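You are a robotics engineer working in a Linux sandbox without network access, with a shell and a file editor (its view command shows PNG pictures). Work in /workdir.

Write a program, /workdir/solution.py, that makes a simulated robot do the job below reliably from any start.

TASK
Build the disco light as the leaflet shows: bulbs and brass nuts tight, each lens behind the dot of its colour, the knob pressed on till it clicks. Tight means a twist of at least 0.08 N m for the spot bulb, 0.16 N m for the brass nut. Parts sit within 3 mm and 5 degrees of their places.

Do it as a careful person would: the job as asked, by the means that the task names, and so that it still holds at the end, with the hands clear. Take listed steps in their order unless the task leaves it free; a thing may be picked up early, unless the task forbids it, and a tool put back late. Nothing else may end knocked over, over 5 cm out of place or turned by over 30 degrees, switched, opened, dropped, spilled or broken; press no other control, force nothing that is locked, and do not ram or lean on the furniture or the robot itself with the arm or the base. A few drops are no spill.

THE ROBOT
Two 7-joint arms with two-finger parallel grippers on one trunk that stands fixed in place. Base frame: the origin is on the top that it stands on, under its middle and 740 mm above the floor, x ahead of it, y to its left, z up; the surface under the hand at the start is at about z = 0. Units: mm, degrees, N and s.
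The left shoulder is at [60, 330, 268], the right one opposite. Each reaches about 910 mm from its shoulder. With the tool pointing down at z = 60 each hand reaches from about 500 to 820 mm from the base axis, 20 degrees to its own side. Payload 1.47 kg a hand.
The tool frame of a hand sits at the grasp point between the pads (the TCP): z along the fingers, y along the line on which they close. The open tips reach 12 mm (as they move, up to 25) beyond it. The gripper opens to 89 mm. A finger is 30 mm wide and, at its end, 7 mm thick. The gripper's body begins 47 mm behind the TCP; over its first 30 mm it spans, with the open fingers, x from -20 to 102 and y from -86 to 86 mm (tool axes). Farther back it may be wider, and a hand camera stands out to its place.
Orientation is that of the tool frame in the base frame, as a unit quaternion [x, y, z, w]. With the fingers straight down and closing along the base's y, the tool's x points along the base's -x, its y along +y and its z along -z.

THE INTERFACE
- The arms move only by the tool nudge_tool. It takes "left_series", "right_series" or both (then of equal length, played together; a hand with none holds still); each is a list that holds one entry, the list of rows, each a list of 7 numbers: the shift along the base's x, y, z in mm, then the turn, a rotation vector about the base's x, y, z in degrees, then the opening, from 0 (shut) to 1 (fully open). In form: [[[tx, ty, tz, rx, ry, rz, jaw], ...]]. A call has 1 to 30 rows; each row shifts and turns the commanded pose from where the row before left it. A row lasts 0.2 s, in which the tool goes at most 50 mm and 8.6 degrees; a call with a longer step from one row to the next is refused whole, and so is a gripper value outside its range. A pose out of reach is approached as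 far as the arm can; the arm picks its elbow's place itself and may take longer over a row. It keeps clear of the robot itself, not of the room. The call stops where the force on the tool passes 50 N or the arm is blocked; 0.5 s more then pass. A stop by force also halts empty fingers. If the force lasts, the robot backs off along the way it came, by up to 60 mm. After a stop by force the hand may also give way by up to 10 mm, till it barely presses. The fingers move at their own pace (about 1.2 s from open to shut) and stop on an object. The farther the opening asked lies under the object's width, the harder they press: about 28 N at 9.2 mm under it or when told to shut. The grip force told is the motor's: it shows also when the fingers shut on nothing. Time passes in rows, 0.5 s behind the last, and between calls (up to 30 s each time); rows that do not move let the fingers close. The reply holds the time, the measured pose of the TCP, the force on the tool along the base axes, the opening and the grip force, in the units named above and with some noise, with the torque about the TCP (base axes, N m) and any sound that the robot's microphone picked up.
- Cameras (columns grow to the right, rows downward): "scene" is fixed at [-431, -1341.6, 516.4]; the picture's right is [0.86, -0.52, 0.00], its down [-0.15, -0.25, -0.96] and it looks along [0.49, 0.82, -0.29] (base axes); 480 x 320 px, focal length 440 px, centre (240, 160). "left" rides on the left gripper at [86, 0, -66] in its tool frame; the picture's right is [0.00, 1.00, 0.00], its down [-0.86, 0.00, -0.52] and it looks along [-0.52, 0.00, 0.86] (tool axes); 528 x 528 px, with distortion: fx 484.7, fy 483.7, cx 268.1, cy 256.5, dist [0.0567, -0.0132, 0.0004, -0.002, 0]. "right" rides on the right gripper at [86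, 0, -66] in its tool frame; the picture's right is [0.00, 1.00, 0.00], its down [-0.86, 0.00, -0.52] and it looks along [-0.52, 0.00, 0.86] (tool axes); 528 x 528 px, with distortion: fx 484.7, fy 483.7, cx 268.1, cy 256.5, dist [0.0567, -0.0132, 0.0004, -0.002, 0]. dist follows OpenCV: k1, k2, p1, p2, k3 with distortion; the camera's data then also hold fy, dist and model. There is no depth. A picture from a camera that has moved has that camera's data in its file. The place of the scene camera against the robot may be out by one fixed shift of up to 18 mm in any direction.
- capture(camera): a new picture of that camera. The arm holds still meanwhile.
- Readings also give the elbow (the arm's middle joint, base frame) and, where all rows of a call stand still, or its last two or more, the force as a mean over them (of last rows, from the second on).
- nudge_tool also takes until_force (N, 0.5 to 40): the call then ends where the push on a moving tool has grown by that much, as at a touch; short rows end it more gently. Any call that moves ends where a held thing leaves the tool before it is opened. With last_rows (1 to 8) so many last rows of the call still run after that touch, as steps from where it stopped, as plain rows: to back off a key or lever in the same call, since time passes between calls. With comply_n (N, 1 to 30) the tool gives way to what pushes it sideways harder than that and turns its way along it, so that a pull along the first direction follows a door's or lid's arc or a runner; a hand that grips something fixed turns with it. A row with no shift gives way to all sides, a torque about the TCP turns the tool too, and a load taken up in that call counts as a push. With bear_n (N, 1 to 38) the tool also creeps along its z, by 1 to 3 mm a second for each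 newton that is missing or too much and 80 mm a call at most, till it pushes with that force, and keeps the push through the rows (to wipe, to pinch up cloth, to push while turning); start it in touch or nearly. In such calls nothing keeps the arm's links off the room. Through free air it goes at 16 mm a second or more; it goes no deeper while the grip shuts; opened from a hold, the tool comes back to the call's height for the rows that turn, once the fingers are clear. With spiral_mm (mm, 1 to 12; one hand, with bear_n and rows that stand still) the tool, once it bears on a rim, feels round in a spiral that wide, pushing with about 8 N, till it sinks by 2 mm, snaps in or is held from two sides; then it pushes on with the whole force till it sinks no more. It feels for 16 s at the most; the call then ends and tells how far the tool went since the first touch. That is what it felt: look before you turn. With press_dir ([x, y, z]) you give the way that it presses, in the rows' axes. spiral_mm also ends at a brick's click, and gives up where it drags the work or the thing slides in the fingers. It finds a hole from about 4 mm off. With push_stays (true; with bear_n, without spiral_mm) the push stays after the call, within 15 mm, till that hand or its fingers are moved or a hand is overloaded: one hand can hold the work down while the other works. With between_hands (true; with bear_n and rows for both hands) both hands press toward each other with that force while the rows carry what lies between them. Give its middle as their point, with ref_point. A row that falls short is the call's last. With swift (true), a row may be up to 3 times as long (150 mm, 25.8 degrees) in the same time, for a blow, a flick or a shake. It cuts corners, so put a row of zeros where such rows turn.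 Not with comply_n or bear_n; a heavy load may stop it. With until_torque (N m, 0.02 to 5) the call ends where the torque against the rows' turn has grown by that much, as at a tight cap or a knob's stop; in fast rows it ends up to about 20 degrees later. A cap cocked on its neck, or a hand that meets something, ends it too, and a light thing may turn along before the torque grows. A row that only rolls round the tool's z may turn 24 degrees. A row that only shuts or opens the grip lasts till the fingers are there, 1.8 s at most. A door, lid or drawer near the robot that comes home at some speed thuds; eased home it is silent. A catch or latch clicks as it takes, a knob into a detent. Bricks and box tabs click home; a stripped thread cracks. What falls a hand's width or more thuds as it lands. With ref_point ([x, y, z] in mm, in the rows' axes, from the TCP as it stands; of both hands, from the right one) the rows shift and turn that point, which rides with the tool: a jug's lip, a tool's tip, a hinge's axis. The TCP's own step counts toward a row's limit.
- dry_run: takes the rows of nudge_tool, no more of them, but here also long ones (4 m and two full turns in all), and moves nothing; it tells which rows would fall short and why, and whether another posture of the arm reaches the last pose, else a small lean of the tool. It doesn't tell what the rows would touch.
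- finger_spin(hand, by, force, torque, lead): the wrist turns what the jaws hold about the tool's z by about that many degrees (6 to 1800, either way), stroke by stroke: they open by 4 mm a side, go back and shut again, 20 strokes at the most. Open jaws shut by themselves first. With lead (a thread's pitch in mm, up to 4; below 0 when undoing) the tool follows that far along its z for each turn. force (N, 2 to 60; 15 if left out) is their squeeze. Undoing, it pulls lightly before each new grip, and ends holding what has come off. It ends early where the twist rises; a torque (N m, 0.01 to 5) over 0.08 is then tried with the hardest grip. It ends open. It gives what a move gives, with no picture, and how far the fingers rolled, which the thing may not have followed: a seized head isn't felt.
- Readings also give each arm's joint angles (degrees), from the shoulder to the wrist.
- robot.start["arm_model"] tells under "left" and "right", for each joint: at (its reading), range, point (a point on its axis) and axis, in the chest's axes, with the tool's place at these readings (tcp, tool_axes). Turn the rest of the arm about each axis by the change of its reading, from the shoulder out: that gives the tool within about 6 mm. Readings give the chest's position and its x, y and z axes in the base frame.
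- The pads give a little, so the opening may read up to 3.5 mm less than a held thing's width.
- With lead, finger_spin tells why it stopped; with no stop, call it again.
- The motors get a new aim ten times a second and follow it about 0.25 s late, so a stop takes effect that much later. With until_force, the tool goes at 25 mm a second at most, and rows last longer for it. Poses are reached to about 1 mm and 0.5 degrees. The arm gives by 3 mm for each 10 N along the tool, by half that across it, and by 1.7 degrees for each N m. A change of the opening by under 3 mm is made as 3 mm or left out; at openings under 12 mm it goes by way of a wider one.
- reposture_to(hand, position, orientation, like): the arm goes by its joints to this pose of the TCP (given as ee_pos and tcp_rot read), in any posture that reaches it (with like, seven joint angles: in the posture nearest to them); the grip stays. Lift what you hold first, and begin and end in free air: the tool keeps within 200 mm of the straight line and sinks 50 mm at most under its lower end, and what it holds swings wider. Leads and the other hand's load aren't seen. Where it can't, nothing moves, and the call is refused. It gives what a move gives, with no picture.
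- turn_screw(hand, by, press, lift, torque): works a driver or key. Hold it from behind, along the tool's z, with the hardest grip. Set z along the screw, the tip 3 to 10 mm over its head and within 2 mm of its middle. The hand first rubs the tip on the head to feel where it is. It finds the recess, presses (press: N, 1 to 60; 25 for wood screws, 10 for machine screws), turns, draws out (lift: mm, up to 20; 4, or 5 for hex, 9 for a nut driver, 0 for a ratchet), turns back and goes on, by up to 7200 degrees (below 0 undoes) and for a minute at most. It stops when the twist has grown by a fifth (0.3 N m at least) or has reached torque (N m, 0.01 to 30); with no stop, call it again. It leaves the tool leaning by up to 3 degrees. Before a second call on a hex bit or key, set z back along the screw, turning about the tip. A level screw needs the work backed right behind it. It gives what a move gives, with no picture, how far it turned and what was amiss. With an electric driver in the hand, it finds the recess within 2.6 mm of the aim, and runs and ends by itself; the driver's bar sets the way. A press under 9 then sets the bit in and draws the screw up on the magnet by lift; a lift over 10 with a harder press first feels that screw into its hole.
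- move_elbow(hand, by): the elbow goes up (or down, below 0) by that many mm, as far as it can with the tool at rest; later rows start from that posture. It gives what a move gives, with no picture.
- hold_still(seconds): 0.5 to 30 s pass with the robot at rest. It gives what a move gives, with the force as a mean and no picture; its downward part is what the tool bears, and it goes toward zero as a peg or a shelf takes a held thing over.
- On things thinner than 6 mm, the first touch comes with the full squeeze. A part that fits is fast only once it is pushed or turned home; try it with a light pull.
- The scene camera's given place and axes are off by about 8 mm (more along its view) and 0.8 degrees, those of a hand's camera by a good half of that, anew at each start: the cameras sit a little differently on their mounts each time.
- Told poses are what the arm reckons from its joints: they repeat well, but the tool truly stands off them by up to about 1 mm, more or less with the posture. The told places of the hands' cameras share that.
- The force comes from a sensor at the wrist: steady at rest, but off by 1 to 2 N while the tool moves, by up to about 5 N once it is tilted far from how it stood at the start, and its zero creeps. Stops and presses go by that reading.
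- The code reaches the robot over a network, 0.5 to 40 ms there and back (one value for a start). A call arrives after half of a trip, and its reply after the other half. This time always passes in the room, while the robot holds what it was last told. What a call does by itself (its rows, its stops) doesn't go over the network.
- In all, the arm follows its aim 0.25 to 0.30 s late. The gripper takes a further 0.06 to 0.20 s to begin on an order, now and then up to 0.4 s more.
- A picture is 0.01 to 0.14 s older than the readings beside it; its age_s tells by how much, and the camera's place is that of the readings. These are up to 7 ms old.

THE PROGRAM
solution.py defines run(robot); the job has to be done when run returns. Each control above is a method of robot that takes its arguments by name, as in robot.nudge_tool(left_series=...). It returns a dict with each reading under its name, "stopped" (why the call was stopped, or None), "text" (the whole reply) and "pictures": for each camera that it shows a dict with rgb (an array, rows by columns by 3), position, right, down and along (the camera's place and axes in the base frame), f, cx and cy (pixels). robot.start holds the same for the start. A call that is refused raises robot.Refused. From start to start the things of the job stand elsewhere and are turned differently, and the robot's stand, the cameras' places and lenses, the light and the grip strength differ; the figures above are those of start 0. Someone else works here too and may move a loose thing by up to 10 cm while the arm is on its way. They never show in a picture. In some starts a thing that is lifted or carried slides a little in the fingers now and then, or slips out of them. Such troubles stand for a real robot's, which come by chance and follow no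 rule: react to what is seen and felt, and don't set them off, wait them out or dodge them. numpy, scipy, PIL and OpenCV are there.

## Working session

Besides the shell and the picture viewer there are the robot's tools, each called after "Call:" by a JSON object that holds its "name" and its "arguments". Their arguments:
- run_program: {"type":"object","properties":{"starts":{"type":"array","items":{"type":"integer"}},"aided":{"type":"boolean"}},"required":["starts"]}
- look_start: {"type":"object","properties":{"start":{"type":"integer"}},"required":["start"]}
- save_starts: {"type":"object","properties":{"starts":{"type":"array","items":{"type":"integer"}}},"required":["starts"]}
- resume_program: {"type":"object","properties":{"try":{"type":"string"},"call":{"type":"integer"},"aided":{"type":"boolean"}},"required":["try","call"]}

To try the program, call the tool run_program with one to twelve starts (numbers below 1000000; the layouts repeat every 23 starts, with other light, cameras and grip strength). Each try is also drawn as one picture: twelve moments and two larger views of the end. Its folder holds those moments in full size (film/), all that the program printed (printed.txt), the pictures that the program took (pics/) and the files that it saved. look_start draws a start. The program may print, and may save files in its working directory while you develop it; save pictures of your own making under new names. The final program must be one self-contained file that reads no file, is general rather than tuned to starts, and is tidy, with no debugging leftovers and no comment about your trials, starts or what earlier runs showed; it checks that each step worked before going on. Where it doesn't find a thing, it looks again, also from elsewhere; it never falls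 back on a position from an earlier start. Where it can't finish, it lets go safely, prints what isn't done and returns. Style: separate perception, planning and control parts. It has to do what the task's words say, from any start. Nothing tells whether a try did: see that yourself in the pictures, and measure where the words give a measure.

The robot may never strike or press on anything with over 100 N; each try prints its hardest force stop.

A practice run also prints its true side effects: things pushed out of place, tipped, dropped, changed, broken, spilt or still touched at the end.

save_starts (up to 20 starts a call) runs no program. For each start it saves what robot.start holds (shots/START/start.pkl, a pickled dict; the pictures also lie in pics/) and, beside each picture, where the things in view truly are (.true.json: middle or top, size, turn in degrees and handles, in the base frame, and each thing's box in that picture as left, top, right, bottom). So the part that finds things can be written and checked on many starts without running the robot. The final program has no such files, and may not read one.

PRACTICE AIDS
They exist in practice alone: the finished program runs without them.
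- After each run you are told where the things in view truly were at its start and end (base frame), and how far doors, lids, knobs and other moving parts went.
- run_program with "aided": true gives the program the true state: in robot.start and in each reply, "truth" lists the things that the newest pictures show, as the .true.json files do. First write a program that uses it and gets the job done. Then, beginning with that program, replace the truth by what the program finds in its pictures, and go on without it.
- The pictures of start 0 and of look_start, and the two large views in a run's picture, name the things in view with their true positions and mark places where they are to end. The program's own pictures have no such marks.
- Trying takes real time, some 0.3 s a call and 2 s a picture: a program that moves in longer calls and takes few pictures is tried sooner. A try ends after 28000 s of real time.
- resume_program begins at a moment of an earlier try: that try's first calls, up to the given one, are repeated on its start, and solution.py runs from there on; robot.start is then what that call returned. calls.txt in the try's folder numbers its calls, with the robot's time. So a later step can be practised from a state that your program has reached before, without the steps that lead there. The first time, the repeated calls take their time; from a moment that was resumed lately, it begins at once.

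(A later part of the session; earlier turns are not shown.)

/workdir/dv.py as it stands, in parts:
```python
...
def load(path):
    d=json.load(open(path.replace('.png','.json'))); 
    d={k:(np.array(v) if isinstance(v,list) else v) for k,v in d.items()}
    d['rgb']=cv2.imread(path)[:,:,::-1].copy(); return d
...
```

Call:
{"name": "run_program", "arguments": {"starts": [1], "aided": true}}

```text
start 1: the program ran to its end; ended at 632 s after 157 calls; force stops 0; side effects: none; picture: runs/010_start1/film.png
truly, at the start (base frame, mm): disco light case middle [322.0, -253.0, 73.0], turned -82.0 degrees; lamp barrel middle [358.0, -474.0, 38.0], turned -1.0 degrees; red lens middle [287.0, -665.0, 14.0], turned 18.0 degrees; lamp barrel middle [357.0, -548.0, 38.0], turned 0.0 degrees; green lens middle [275.0, -465.0, 14.0], turned 0.0 degrees; lamp barrel middle [409.0, -624.0, 38.0], turned -16.0 degrees; blue lens middle [216.0, -560.0, 14.0], turned 6.0 degrees; front plate middle [406.0, 106.0, 16.0], turned -117.0 degrees; spot bulb middle [118.0, 84.0, 38.0], turned 12.0 degrees; spot bulb middle [130.0, 25.0, 38.0], turned 12.0 degrees; spot bulb middle [143.0, -34.0, 38.0], turned 12.0 degrees; brass nut middle [94.0, -418.0, 8.0], turned 10.0 degrees; brass nut middle [144.0, -559.0, 8.0], turned 0.0 degrees; speed knob middle [214.0, -487.0, 10.0], turned 4.0 degrees; leaflet middle [543.0, -295.0, 133.0], turned -87.0 degrees; filter packet middle [670.0, 280.0, 15.0], turned -85.0 degrees
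truly, at the end (base frame, mm): disco light case middle [322.0, -254.0, 73.0], turned -82.0 degrees; lamp barrel middle [352.0, -325.0, 88.0], turned -3.0 degrees; red lens middle [332.0, -176.0, 132.0], turned -19.0 degrees; lamp barrel middle [342.0, -251.0, 88.0], turned -2.0 degrees; green lens middle [342.0, -252.0, 132.0], turned -37.0 degrees; lamp barrel middle [332.0, -177.0, 88.0], turned -18.0 degrees; blue lens middle [271.0, -559.0, 14.0], turned 4.0 degrees; front plate middle [342.0, -251.0, 131.0], turned -82.0 degrees; brass nut middle [94.0, -418.0, 8.0], turned 10.0 degrees; brass nut middle [323.0, -117.0, 141.0], turned 154.0 degrees; speed knob middle [285.0, -297.0, 62.0], turned 51.0 degrees; leaflet middle [543.0, -295.0, 133.0], turned -87.0 degrees; bulb block middle [131.0, 24.0, 13.0], turned -78.0 degrees; plate rest middle [406.0, 106.0, 7.0], turned -117.0 degrees
, 0.6, 1.4] Tz=-0.01 w=31.5 q7=81.7 {}
rel: stop=None p=[353.3, -325.2, 151.1] F=[-0.3, 0.6, 0.4] Tz=0.0 w=55.6 q7=81.7 {}
   truth [([271.0, -559.0, 14.0], 4.0, 0, [0.0, 29.0])]
grip: stop=None p=[287.6, -665.0, 36.1] F=[-0.6, 0.6, 0.4] Tz=0.0 w=41.6 q7=-11.8 {}
ins: stop=stopped in row 9 (right hand): the force on the tool changed by as muc p=[332.7, -176.4, 154.0] F=[-0.5, 0.4, 0.9] Tz=-0.01 w=41.6 q7=110.0 {}
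rel: stop=None p=[332.7, -176.5, 153.9] F=[-0.4, 0.6, 0.2] Tz=-0.01 w=55.6 q7=110.0 {}
   truth [([332.0, -176.0, 132.0], -19.0, 0, [118.0, 147.0])]
grip: stop=None p=[406.1, 105.7, 31.3] F=[-0.2, 0.9, 0.3] Tz=0.0 w=58.0 q7=-11.4 {}
   truth [([406.0, 106.0, 245.0], -117.0, 0, [243.0, 247.0])]
   truth [([343.0, -251.0, 160.0], -82.0, 0, [157.0, 162.0])]
ins: stop=stopped in row 12 (right hand): the force on the tool changed by as mu p=[342.5, -251.1, 146.2] F=[-0.7, 0.7, 0.5] Tz=-0.06 w=58.0 q7=-82.1 {}
rel: stop=None p=[342.5, -251.1, 146.2] F=[-0.2, 0.8, 0.4] Tz=0.0 w=72.0 q7=-82.1 {}
   truth [([342.0, -251.0, 131.0], -82.0, 0, [129.0, 133.0])]
grip: stop=None p=[144.2, -558.2, 29.1] F=[-0.3, 0.7, 0.4] Tz=-0.01 w=23.5 q7=2.1 {}
   truth [([94.0, -418.0, 8.0], 10.0, 0, [0.0, 16.0]), ([324.0, -117.0, 163.0], 140.0, 0, [155.0, 172.0])]
ins: stop=stopped in row 8 (right hand): the force on the tool changed by as muc p=[324.0, -117.6, 174.4] F=[-0.5, 0.7, 0.3] Tz=-0.01 w=23.5 q7=-31.2 {}
   truth [([94.0, -418.0, 8.0], 10.0, 0, [0.0, 16.0]), ([324.0, -117.0, 153.0], 141.0, 1, [145.0, 162.0])]
spin: stop=None p=[323.0, -117.4, 172.7] F=[-0.3, 0.2, 0.4] Tz=-0.01 w=35.7 q7=127.5 {'fingers rolled': 720.0, 'strokes': 5}
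   truth [([94.0, -418.0, 8.0], 10.0, 0, [0.0, 16.0]), ([323.0, -117.0, 146.0], 146.0, 0, [138.0, 154.0])]
spin: stop=None p=[323.1, -117.6, 171.1] F=[-0.1, 0.3, 0.3] Tz=-0.01 w=35.7 q7=127.2 {'fingers rolled': 720.0, 'strokes': 5}
   truth [([94.0, -418.0, 8.0], 10.0, 0, [0.0, 16.0]), ([323.0, -117.0, 144.0], 145.0, 0, [136.0, 152.0])]
spin: stop=None p=[323.3, -117.5, 167.8] F=[-0.2, 0.4, 0.3] Tz=-0.02 w=35.7 q7=127.4 {'fingers rolled': 720.0, 'strokes': 5}
   truth [([94.0, -418.0, 8.0], 10.0, 0, [0.0, 16.0]), ([323.0, -117.0, 142.0], 145.0, 0, [134.0, 150.0])]
spin: stop=the twist at the wrist rose to the torque asked for p=[323.2, -117.3, 167.1] F=[-0.2, 0.6, 0.1] Tz=-0.02 w=35.7 q7=69.0 {'fingers rolled': 333.0, 'strokes': 4}
   truth [([94.0, -418.0, 8.0], 10.0, 0, [0.0, 16.0]), ([323.0, -117.0, 141.0], 154.0, 0, [133.0, 149.0])]
```

```bash
cd /workdir; d=$(ls -d runs/*|tail -1); echo $d; head -42 $d/printed.txt | cut -c1-250
```

```text
runs/010_start1
rep [350 330 350] [  0. -36.   0. 129.   0.  87.   0.] True -> [349.7, 329.9, 349.9] [-0.1, -36.5, 0.2, 129.1, 0.0, 87.3, 0.0] 3.5 None
grip: stop=None p=[213.9, -487.0, 29.8] F=[-0.2, 0.0, -0.1] Tz=0.0 w=21.2 q7=0.2 {}
ins: stop=stopped in row 12 (right hand): the force on the tool changed by as mu p=[286.4, -296.5, 83.1] F=[0.0, 0.3, 0.6] Tz=0.0 w=21.2 q7=0.3 {}
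ins: stop=None p=[286.5, -296.5, 83.0] F=[-2.3, 0.3, 5.8] Tz=0.0 w=21.2 q7=0.2 {}
ins: stop=None p=[286.5, -296.5, 83.0] F=[-0.9, 0.0, 6.8] Tz=0.0 w=21.2 q7=0.3 {}
ins: stop=None p=[286.6, -296.4, 82.8] F=[-3.7, -0.3, 12.8] Tz=0.0 w=21.2 q7=0.3 {}
ins: stop=None p=[286.6, -296.4, 82.8] F=[-5.3, -0.8, 15.7] Tz=0.01 w=21.2 q7=0.3 {}
ins: stop=None p=[286.5, -296.1, 81.8] F=[-8.2, 2.1, 18.8] Tz=0.03 w=21.2 q7=0.1 {'heard': 'snap'}
ins: stop=None p=[287.1, -296.4, 80.8] F=[-7.8, 1.9, 19.2] Tz=0.03 w=21.2 q7=0.0 {}
ins: stop=None p=[287.0, -296.2, 79.7] F=[-6.6, -1.3, 19.6] Tz=0.03 w=21.2 q7=0.2 {}
ins: stop=None p=[287.9, -296.1, 78.0] F=[-5.4, 1.9, 18.9] Tz=0.03 w=21.2 q7=0.1 {}
   truth [([286.0, -296.0, 62.0], 51.0, 0, [52.0, 71.0])]
rel: stop=None p=[287.9, -296.1, 77.8] F=[-0.2, 0.3, 0.2] Tz=0.0 w=40.3 q7=0.1 {}
   truth [([286.0, -296.0, 62.0], 51.0, 0, [52.0, 71.0])]
grip: stop=None p=[142.9, -33.9, 75.7] F=[-0.1, 0.2, 0.2] Tz=0.01 w=38.9 q7=-26.9 {}
ins: stop=stopped in row 8 (right hand): the force on the tool changed by as muc p=[351.9, -325.7, 128.5] F=[-0.4, 0.2, 0.8] Tz=0.0 w=38.9 q7=-66.3 {}
spin: stop=the twist at the wrist rose to the torque asked for p=[352.5, -325.1, 120.9] F=[-0.2, 0.2, 0.4] Tz=0.0 w=57.5 q7=48.0 {'fingers rolled': 1067.0, 'strokes': 8}
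   truth [([118.0, 84.0, 38.0], 12.0, 0, [6.0, 70.0]), ([130.0, 25.0, 38.0], 12.0, 0, [6.0, 70.0]), ([352.0, -325.0, 83.0], -11.0, 0, [51.0, 115.0])]
grip: stop=None p=[130.6, 24.8, 76.4] F=[0.2, 0.1, 0.2] Tz=0.0 w=38.9 q7=-21.7 {}
ins: stop=stopped in row 8 (right hand): the force on the tool changed by as muc p=[342.0, -250.9, 129.2] F=[0.1, 0.2, 0.7] Tz=0.01 w=38.9 q7=-52.0 {}
spin: stop=the twist at the wrist rose to the torque asked for p=[342.4, -251.0, 121.9] F=[-0.2, -0.2, 0.1] Tz=0.0 w=57.5 q7=62.6 {'fingers rolled': 1073.0, 'strokes': 8}
   truth [([118.0, 83.0, 38.0], 12.0, 0, [6.0, 70.0]), ([342.0, -251.0, 83.0], -10.0, 0, [51.0, 115.0]), ([352.0, -325.0, 83.0], -11.0, 0, [51.0, 115.0])]
grip: stop=None p=[118.0, 84.3, 76.1] F=[-0.6, 0.1, 1.1] Tz=0.0 w=38.9 q7=-17.6 {}
ins: stop=stopped in row 8 (right hand): the force on the tool changed by as muc p=[331.8, -175.8, 128.9] F=[0.8, 0.8, -2.4] Tz=0.01 w=38.9 q7=-38.8 {}
spin: stop=the twist at the wrist rose to the torque asked for p=[331.3, -176.6, 121.5] F=[-0.2, 0.2, 0.4] Tz=-0.01 w=57.1 q7=123.2 {'fingers rolled': 1089.0, 'strokes': 8}
   truth [([331.0, -177.0, 82.0], -79.0, 0, [50.0, 114.0]), ([341.0, -251.0, 83.0], -10.0, 0, [51.0, 115.0]), ([352.0, -325.0, 83.0], -11.0, 0, [51.0, 115.0])]
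grip: stop=None p=[357.9, -474.0, 72.0] F=[-0.4, 0.2, 0.3] Tz=0.0 w=50.8 q7=54.4 {}
ins: stop=stopped in row 9 (right hand): the force on the tool changed by as muc p=[352.4, -325.4, 122.1] F=[-1.0, 0.3, 1.4] Tz=-0.01 w=50.8 q7=81.8 {}
rel: stop=None p=[352.4, -325.5, 122.1] F=[-0.4, 0.3, 0.8] Tz=-0.01 w=65.5 q7=81.8 {}
   truth [([352.0, -325.0, 88.0], -3.0, 0, [50.0, 126.0]), ([357.0, -548.0, 38.0], 0.0, 0, [0.0, 76.0]), ([409.0, -624.0, 38.0], -16.0, 0, [0.0, 76.0])]
grip: stop=None p=[357.5, -547.7, 72.1] F=[-0.6, 0.5, 1.0] Tz=-0.01 w=51.2 q7=43.9 {}
   truth [([352.0, -325.0, 88.0], -3.0, 0, [50.0, 126.0]), ([342.0, -251.0, 171.0], -2.0, 0, [132.0, 209.0]), ([409.0, -624.0, 38.0], -16.0, 0, [0.0, 76.0])]
ins: stop=stopped in row 9 (right hand): the force on the tool changed by as muc p=[342.0, -251.2, 122.2] F=[-0.6, 0.5, 1.1] Tz=-0.01 w=51.2 q7=95.7 {}
rel: stop=None p=[342.0, -251.2, 122.2] F=[-0.3, 0.6, 0.6] Tz=0.0 w=66.4 q7=95.7 {}
   truth [([352.0, -325.0, 88.0], -3.0, 0, [50.0, 126.0]), ([342.0, -251.0, 88.0], -2.0, 0, [50.0, 126.0]), ([409.0, -624.0, 38.0], -16.0, 0, [0.0, 76.0])]
grip: stop=None p=[409.0, -623.6, 72.2] F=[-0.1, 0.2, 0.5] Tz=-0.01 w=52.1 q7=38.9 {}
ins: stop=stopped in row 9 (right hand): the force on the tool changed by as muc p=[331.8, -175.9, 122.1] F=[-1.0, 0.8, 0.7] Tz=-0.02 w=52.1 q7=111.5 {}
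rel: stop=None p=[332.6, -176.7, 122.1] F=[-0.3, 0.7, 0.4] Tz=-0.01 w=65.9 q7=111.3 {}
   truth [([352.0, -325.0, 88.0], -3.0, 0, [50.0, 126.0]), ([342.0, -251.0, 88.0], -2.0, 0, [50.0, 126.0]), ([332.0, -177.0, 88.0], -18.0, 0, [50.0, 126.0])]
grip: stop=None p=[274.7, -464.9, 35.8] F=[-0.3, 0.4, 0.7] Tz=0.0 w=42.0 q7=13.5 {}
   truth [([342.0, -252.0, 150.0], -37.0, 0, [136.0, 165.0])]
ins: stop=stopped in row 9 (right hand): the force on the tool changed by as muc p=[342.3, -251.0, 153.9] F=[-0.6, 0.5, 1.0] Tz=0.0 w=42.0 q7=96.0 {}
```

```bash
cd /workdir
mkdir -p src; cat > src/a_base.py <<'E'
"""Builds the disco light of the leaflet: knob, bulbs, barrels, lenses, front plate, nuts.

Units are mm, degrees, N and s, in the robot's base frame. The file has five parts:
shapes (what the things and the robot look like), perception (where the things are),
planning (how a hand gets there), control (moving the arms) and the job itself.
"""
import itertools
from dataclasses import dataclass, field

import cv2
import numpy as np
from scipy.optimize import least_squares
from scipy.spatial.transform import Rotation

# ======================================================================================
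# Shapes
# ======================================================================================

UP = np.array([0.0, 0.0, 1.0])
TOOL_DOWN = np.diag([-1.0, 1.0, -1.0])


def turn(vector):
    """Rotation matrix of a rotation vector in degrees."""
    return cv2.Rodrigues(np.radians(np.asarray(vector, float)))[0]


def turn_vector(matrix):
    return Rotation.from_matrix(matrix).as_rotvec(degrees=True)


def yawed(angle):
    return turn([0, 0, angle])


def wrapped(angle, period=360.0):
    return (angle + period / 2) % period - period / 2


def bearing(vector):
    return float(np.degrees(np.arctan2(vector[1], vector[0])))


def flat_distance(a, b):
    return float(np.hypot(a[0] - b[0], a[1] - b[1]))


def ring(radius, height, count=48, centre=(0.0, 0.0)):
    angle = np.linspace(0, 2 * np.pi, count, endpoint=False)
    return np.column_stack([centre[0] + radius * np.cos(angle), centre[1] + radius * np.sin(angle),
                            np.full(count, float(height))])


class Pose:
    """A place and a turn; pose(points) carries points from its own frame to the outer one."""

    def __init__(self, place, axes=None):
        self.place = np.array(place, float)
        self.axes = np.eye(3) if axes is None else np.array(axes, float)

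    def __call__(self, points):
        return np.asarray(points, float) @ self.axes.T + self.place

    def __mul__(self, inner):
        return Pose(self(inner.place), self.axes @ inner.axes)

    def inverse(self):
        return Pose(-self.axes.T @ self.place, self.axes.T)

    def shifted(self, shift):
        return Pose(self.place + shift, self.axes)

    def raised(self, height):
        return self.shifted(UP * height)

    def changed(self, change):
        """Shifted by change[:3] and turned by change[3:6], both in its own axes."""
        return self * Pose(change[:3], turn(change[3:6]))

    @property
    def yaw(self):
        return bearing(self.axes[:, 0])

    @property
    def tilt(self):
        return float(np.degrees(np.arccos(np.clip(self.axes[2, 2], -1, 1))))


def tool_axes(heading, lean=0.0):
    """Fingers down, the camera looking along heading; lean tips the fingers along heading."""
    return yawed(heading) @ turn([0, -lean, 0]) @ TOOL_DOWN


# ---- The robot ----

HANDS = ('right', 'left')
COLUMN = {'right': np.array([60.0, -330.0, 0.0]), 'left': np.array([60.0, 330.0, 0.0])}
FULL_OPENING = 89.0
CAMERA_MOUNT = Pose([86, 0, -66], turn([0, -31.08, 0]) @ yawed(90))


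def tip_depth(opening):
    """How far the finger tips reach beyond the TCP; they swing on 55 mm links."""
    return float(np.sqrt(55.0 ** 2 - (opening / 2 - 9) ** 2) - 30)


def box_corners(xs, ys, zs):
    return np.array(list(itertools.product(xs, ys, zs)), float)


def finger_pieces(opening):
    """Convex pieces of both fingers, as corner points in the tool frame."""
    y, z = opening / 2, tip_depth(opening)
    pieces = [box_corners((-16, 16), (y, y + 7), (z - 42, z)),
              box_corners((-11, 11), (y + 7, y + 13), (z - 42, z - 11)),
              np.array([(x, y + out, z - back) for x in (-13, 13)
                        for out, back in ((-2, 42), (16, 42), (42, 66), (42, 80), (-2, 66))])]
    return pieces + [piece * (1, -1, 1) for piece in pieces]


BODY_PIECES = [
    np.vstack([box_corners((-24, 24), (-52, 52), (-46,)), box_corners((-38, 38), (-48, 48), (-152,))]),
    box_corners((-58, -30), (-18, 18), (-118, -82)),
    np.array([(x, y, z) for y in (-21, 21) for x, z in ((98, -62), (112, -82), (45, -122), (34, -100))]),
    np.vstack([ring(40, -152, 12), ring(40, -280, 12)])]
E
cat > src/d_kin.py <<'E'

# ======================================================================================
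# Planning
# ======================================================================================


class Kinematics:
    """One arm's joints, from the robot's own arm model. Postures keep the elbow on top."""

    JOINT_MARGIN = np.array([10, 15, 10, 3, 10, 10, 20])
    STRAIGHTEST_ELBOW = 28.0

    def __init__(self, hand, model, chest):
        self.hand = hand
        self.reading = np.array(model['at'], float)
        self.range = np.array(model['range'], float)
        self.points = np.array(model['point'], float) + chest
        self.axes = np.array(model['axis'], float)
        self.axes /= np.linalg.norm(self.axes, axis=1, keepdims=True)
        self.tool = Pose(np.array(model['tcp']) + chest,
                         Rotation.from_matrix(np.array(model['tool_axes']).T).as_matrix())

    def chain(self, joints):
        """The tool's pose, and a point and the direction of each joint axis."""
        moved, points, axes = Pose(np.zeros(3)), [], []
        for point, axis, angle in zip(self.points, self.axes, joints - self.reading):
            points.append(moved(point))
            axes.append(moved.axes @ axis)
            about = turn(axis * angle)
            moved = moved * Pose(point - about @ point, about)
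        return moved * self.tool, np.array(points), np.array(axes)

    def tool_pose(self, joints):
        return self.chain(joints)[0]

    def posture(self, pose):
        """Joint angles that reach the pose with room to spare, or None."""
        swing = bearing(pose([0, 0, -245]) - COLUMN[self.hand]) * np.sign(self.axes[0, 2])
        joints = np.array([swing, -10, 0, 125, 0, 70, 0], float)
        wrong = self.tool_pose(joints).axes.T @ pose.axes
        roll = np.degrees(np.arctan2(wrong[1, 0] - wrong[0, 1], wrong[0, 0] + wrong[1, 1]))
        joints[6] = roll * np.sign(self.axes[6] @ self.tool.axes[:, 2])
        for _ in range(30):
            tool, points, axes = self.chain(joints)
            error = np.r_[(pose.place - tool.place) / 300, np.radians(turn_vector(pose.axes @ tool.axes.T))]
            jacobian = np.r_[np.cross(axes, tool.place - points).T / 300, axes.T]
            inverse = jacobian.T @ np.linalg.inv(jacobian @ jacobian.T + 1e-4 * np.eye(6))
            untwist = -np.radians(joints) * (0, 0, 0.7, 0, 0.2, 0, 0)
            step = np.degrees(inverse @ (error - jacobian @ untwist) + untwist)
            joints += step * min(1.0, 25 / max(np.abs(step).max(), 1e-9))
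            if np.abs(step).max() < 0.1:
                break
        joints[6] = wrapped(joints[6])
        inside = np.minimum(joints - self.range[:, 0], self.range[:, 1] - joints) > self.JOINT_MARGIN
        if np.abs(error).max() < 3e-3 and inside.all() and joints[3] > self.STRAIGHTEST_ELBOW:
            return joints
        return None


def camera_pose(target, distance, heading, steepness):
    """Tool pose whose camera looks at target along heading, that steeply downward."""
    axes = tool_axes(heading, 58.92 - steepness)
    eye = np.asarray(target, float) - distance * axes @ CAMERA_MOUNT.axes[:, 2]
    return Pose(eye - axes @ CAMERA_MOUNT.place, axes)


def survey_poses():
    """Right-hand poses whose pictures together cover the bench within reach."""
    near = [(swing, 250, 500, 72) for swing in (-85, -50, -15, 20, 55, 90)]
    far = [(swing, 520, 500, 86) for swing in (65, 35, 5, -25, -55)]
    return [camera_pose(COLUMN['right'] + yawed(swing) @ (radius, 0, 0), distance, swing + 180, steepness)
            for swing, radius, distance, steepness in near + far]


def parking_pose(hand):
    swing = -88 if hand == 'right' else 65
    return Pose(COLUMN[hand] + yawed(swing) @ (430, 0, 350), tool_axes(swing + 180))
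E
cat > dev_survey.py <<'E'

import pickle
def run(robot):
    st=robot.start; last=st; log=[]
    K={h:Kinematics(h,st['arm_model'][h],np.array(st['chest position'])) for h in HANDS}
    S={'last':st}
    def cur(h): return Pose(S['last'][h+'_ee_pos'],Rotation.from_quat(S['last'][h+'_tcp_rot']).as_matrix())
    def travel(h,pose,jaw=1.0):
        q1=K[h].posture(pose)
        if q1 is None: print('no ik',h,pose.place); return False
        q0=np.array(S['last'][h+'_joint angles']); 
        way=[K[h].tool_pose(q0+(q1-q0)*s) for s in np.linspace(0,1,11)]
        L=sum(np.linalg.norm(a.place-b.place) for a,b in zip(way,way[1:])); A=sum(np.linalg.norm(turn_vector(a.axes@b.axes.T)) for a,b in zip(way,way[1:]))
        n=int(max(L/35,A/7))+1
        way=[cur(h)]+[K[h].tool_pose(q0+(q1-q0)*s) for s in np.linspace(0,1,n+1)[1:-1]]+[pose]
        rows=[[*map(float,b.place-a.place),*map(float,turn_vector(b.axes@a.axes.T)),jaw] for a,b in zip(way,way[1:])]
        while rows:
            S['last']=robot.nudge_tool(**{h+'_series':[rows[:30]]}); rows=rows[30:]
        d=np.array(S['last'][h+'_joint angles'])-q1
        print(h,n,np.round(q1),'drift',np.round(d),np.round(cur(h).place-pose.place,1),S['last']['stopped'],'minz',round(min(w.place[2] for w in way)))
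        if np.abs(d).max()>10:
            S['last']=robot.reposture_to(hand=h,position=pose.place.tolist(),orientation=Rotation.from_matrix(pose.axes).as_quat().tolist(),like=q1.tolist())
        return True
    truth={}
    def cap(h,tag):
        r=robot.capture(camera=h)
        log.append(dict(tag=tag,hand=h,pic=r['pictures'][h],p=S['last'][h+'_ee_pos'],w=S['last'][h+'_gripper_width'],truth=r['truth']))
        for t in r['truth']: truth[t['name']]=t
    travel('left',parking_pose('left'))
    for p in survey_poses():
        if travel('right',p): cap('right','survey')
    c=truth['disco light case']; mid=np.array([*c['centre'][:2],55])
    for h in HANDS:
        sw=bearing(mid-COLUMN[h])
        for off,d,el in ([(-100,330,58),(-50,420,66),(0,330,50),(50,420,66),(100,330,58)] if h=='right' else [(-130,330,58),(-80,360,62),(0,330,75),(80,360,62),(130,330,58)]):
            if travel(h,camera_pose(mid,d,sw+180+off,el)): cap(h,'calib')
        travel(h,parking_pose(h))
    pickle.dump(log,open('log.pkl','wb'))
E
cat src/a_base.py src/d_kin.py dev_survey.py > solution.py; python3 -c "
from solution import *
print(CAMERA_MOUNT.axes.T)
import pickle
st=pickle.load(open('shots/0/start.pkl','rb'))
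K={h:Kinematics(h,st['arm_model'][h],np.array(st['chest position'])) for h in HANDS}
import time;t=time.time()
for p in survey_poses(): print(p.place.round(),K['right'].posture(p).round())
print(time.time()-t)
for h in HANDS: print(K[h].posture(parking_pose(h)).round())
"
```

```text
[[ 5.24422745e-17  1.00000000e+00  3.16102405e-17]
 [-8.56447337e-01  6.12323400e-17 -5.16234404e-01]
 [-5.16234404e-01  0.00000000e+00  8.56447337e-01]]
[  89. -664.  392.] [-85. -37.   0. 127.  -0.  78.   0.]
[ 276. -587.  392.] [-50. -37.   0. 126.  -0.  78.   0.]
[ 384. -417.  392.] [-15. -37.   0. 126.  -0.  78.   0.]
[ 375. -215.  392.] [ 20. -37.   0. 126.  -0.  78.   0.]
[253. -55. 392.] [ 55. -37.   0. 126.  -0.  78.   0.]
[ 60.   6. 392.] [ 90. -37.   0. 126.  -0.  78.   0.]
[275. 131. 401.] [ 65. -14.   0. 114.  -0.  54.   0.]
[476. -38. 401.] [ 35. -14.   0. 114.  -0.  54.   0.]
[ 566. -286.  401.] [  5. -14.   0. 114.  -0.  54.   0.]
[ 521. -545.  401.] [-25. -14.   0. 114.  -0.  54.   0.]
[ 352. -746.  401.] [-55. -14.   0. 114.  -0.  54.   0.]
0.01157999038696289
[-88.  -9.   0. 107.   0.  82.   0.]
[-65.  -9.  -0. 107.  -0.  82.  -0.]
```

Call:
{"name": "run_program", "arguments": {"starts": [7], "aided": true}}

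```text
start 7: the program crashed; ended at 72 s after 54 calls; force stops 2, the hardest at 58 N; side effects: none; picture: runs/011_start7/film.png
truly, at the start (base frame, mm): disco light case middle [303.0, -187.0, 73.0], turned -55.0 degrees; lamp barrel middle [520.0, -282.0, 38.0], turned 15.0 degrees; red lens middle [598.0, -427.0, 14.0], turned 15.0 degrees; lamp barrel middle [608.0, -315.0, 38.0], turned 24.0 degrees; green lens middle [450.0, -345.0, 14.0], turned 51.0 degrees; lamp barrel middle [695.0, -385.0, 38.0], turned 40.0 degrees; blue lens middle [423.0, -435.0, 14.0], turned 26.0 degrees; front plate middle [62.0, 84.0, 16.0], turned -47.0 degrees; spot bulb middle [-3.0, -142.0, 38.0], turned 62.0 degrees; spot bulb middle [50.0, -170.0, 38.0], turned 62.0 degrees; spot bulb middle [103.0, -199.0, 38.0], turned 62.0 degrees; brass nut middle [285.0, -431.0, 8.0], turned 32.0 degrees; brass nut middle [521.0, -492.0, 8.0], turned 48.0 degrees; speed knob middle [377.0, -389.0, 10.0], turned 9.0 degrees; leaflet middle [506.0, -23.0, 133.0], turned -48.0 degrees
truly, at the end (base frame, mm): disco light case middle [303.0, -187.0, 73.0], turned -55.0 degrees; lamp barrel middle [520.0, -282.0, 38.0], turned 15.0 degrees; red lens middle [598.0, -427.0, 14.0], turned 15.0 degrees; lamp barrel middle [608.0, -315.0, 38.0], turned 24.0 degrees; green lens middle [450.0, -345.0, 14.0], turned 51.0 degrees; lamp barrel middle [695.0, -385.0, 38.0], turned 40.0 degrees; blue lens middle [423.0, -435.0, 14.0], turned 26.0 degrees; front plate middle [62.0, 84.0, 16.0], turned -47.0 degrees; spot bulb middle [-3.0, -142.0, 38.0], turned 62.0 degrees; spot bulb middle [50.0, -170.0, 38.0], turned 62.0 degrees; spot bulb middle [103.0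, -199.0, 38.0], turned 62.0 degrees; brass nut middle [285.0, -431.0, 8.0], turned 32.0 degrees; brass nut middle [521.0, -492.0, 8.0], turned 48.0 degrees; speed knob middle [377.0, -389.0, 10.0], turned 9.0 degrees; bulb block middle [50.0, -170.0, 13.0], turned -28.0 degrees; leaflet middle [506.0, -23.0, 133.0], turned -48.0 degrees
 8 [ 65. -14.   0. 114.  -0.  54.  -0.] drift [ 9. -0. -8.  0. -3. -0.  2.] [1.  0.4 0.1] None minz 392
right 8 [ 35. -14.   0. 114.  -0.  54.   0.] drift [ 25.  -1. -22.  -0.  -9.   1.   6.] [-1.1 -0.2 -0.6] None minz 401
right 8 [  5. -14.   0. 114.  -0.  54.   0.] drift [ 15.  -1. -14.  -0.  -4.   0.   3.] [-0.3  0.2  1. ] None minz 400
right 8 [-25. -14.   0. 114.  -0.  54.   0.] drift [ 17.  -1. -15.   0.  -5.   0.   3.] [ 0.2 -0.4  0.1] None minz 400
right 8 [-55. -14.   0. 114.  -0.  54.   0.] drift [ 18.  -1. -15.   0.  -6.   0.   4.] [-0.6  0.7  0.1] None minz 401
right 16 [ 12. -40.  -0. 144.   1.  76.  81.] drift [-45. -10.  32.  -1.  24.   7. -25.] [-0.6 -0.5  0.8] None minz 270
right 8 [ 21. -29.   0. 124.  -4.  80.  42.] drift [ 1.  0. -1. -0. -0.  0.  0.] [ 0.5  0.1 -0.2] None minz 270
right 8 [ 30.  -7.   0. 119.  -0.  77.   0.] drift [ 1. -0. -1.  0. -0. -0. -0.] [-0.2  0.1 -0.3] None minz 256
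right 8 [ 40. -29.  -0. 124.   4.  80. -42.] drift [ 4. -0. -3.  0. -1. -0.  2.] [-0.9 -0.7 -0.2] None minz 256
right 8 [ 49. -40.   0. 144.  -1.  76. -81.] drift [ 6.  0. -5. -0. -3.  0.  4.] [0.9 0.6 0.7] None minz 270
right 32 [-88.  -9.  -0. 107.  -0.  82.  -0.] drift [ 66.  -9. -56.  -1. -15.   2.  13.] [ 0.5  0.4 -0.6] None minz 271
left 19 [  73.    8.    0.  101.   -1.   71. -122.] drift [-24.   1.  26.  -1.  -4.   1.   3.] [-0.2 -0.1  0.2] None minz 270
left 8 [ 72.  23.   0.  75.   3.  81. -73.] drift [ -2.  -8.   2.  13.  -2.  -5. -24.] [ -5.8  34.7 -14.4] None minz 271
Traceback (most recent call last):
  File "solution.py", line 238, in run
    if travel(h,camera_pose(mid,d,sw+180+off,el)): cap(h,'calib')
       ~~~~~~^^^^^^^^^^^^^^^^^^^^^^^^^^^^^^^^^^^^
  File "solution.py", line 224, in travel
    S['last']=robot.reposture_to(hand=h,position=pose.place.tolist(),orientation=Rotation.from_matrix(pose.axes).as_quat().tolist(),like=q1.tolist())
              ~~~~~~~~~~~~~~~~~~^^^^^^^^^^^^^^^^^^^^^^^^^^^^^^^^^^^^^^^^^^^^^^^^^^^^^^^^^^^^^^^^^^^^^^^^^^^^^^^^^^^^^^^^^^^^^^^^^^^^^^^^^^^^^^^^^^^^^
Refused: it found no way there; nothing moved
```

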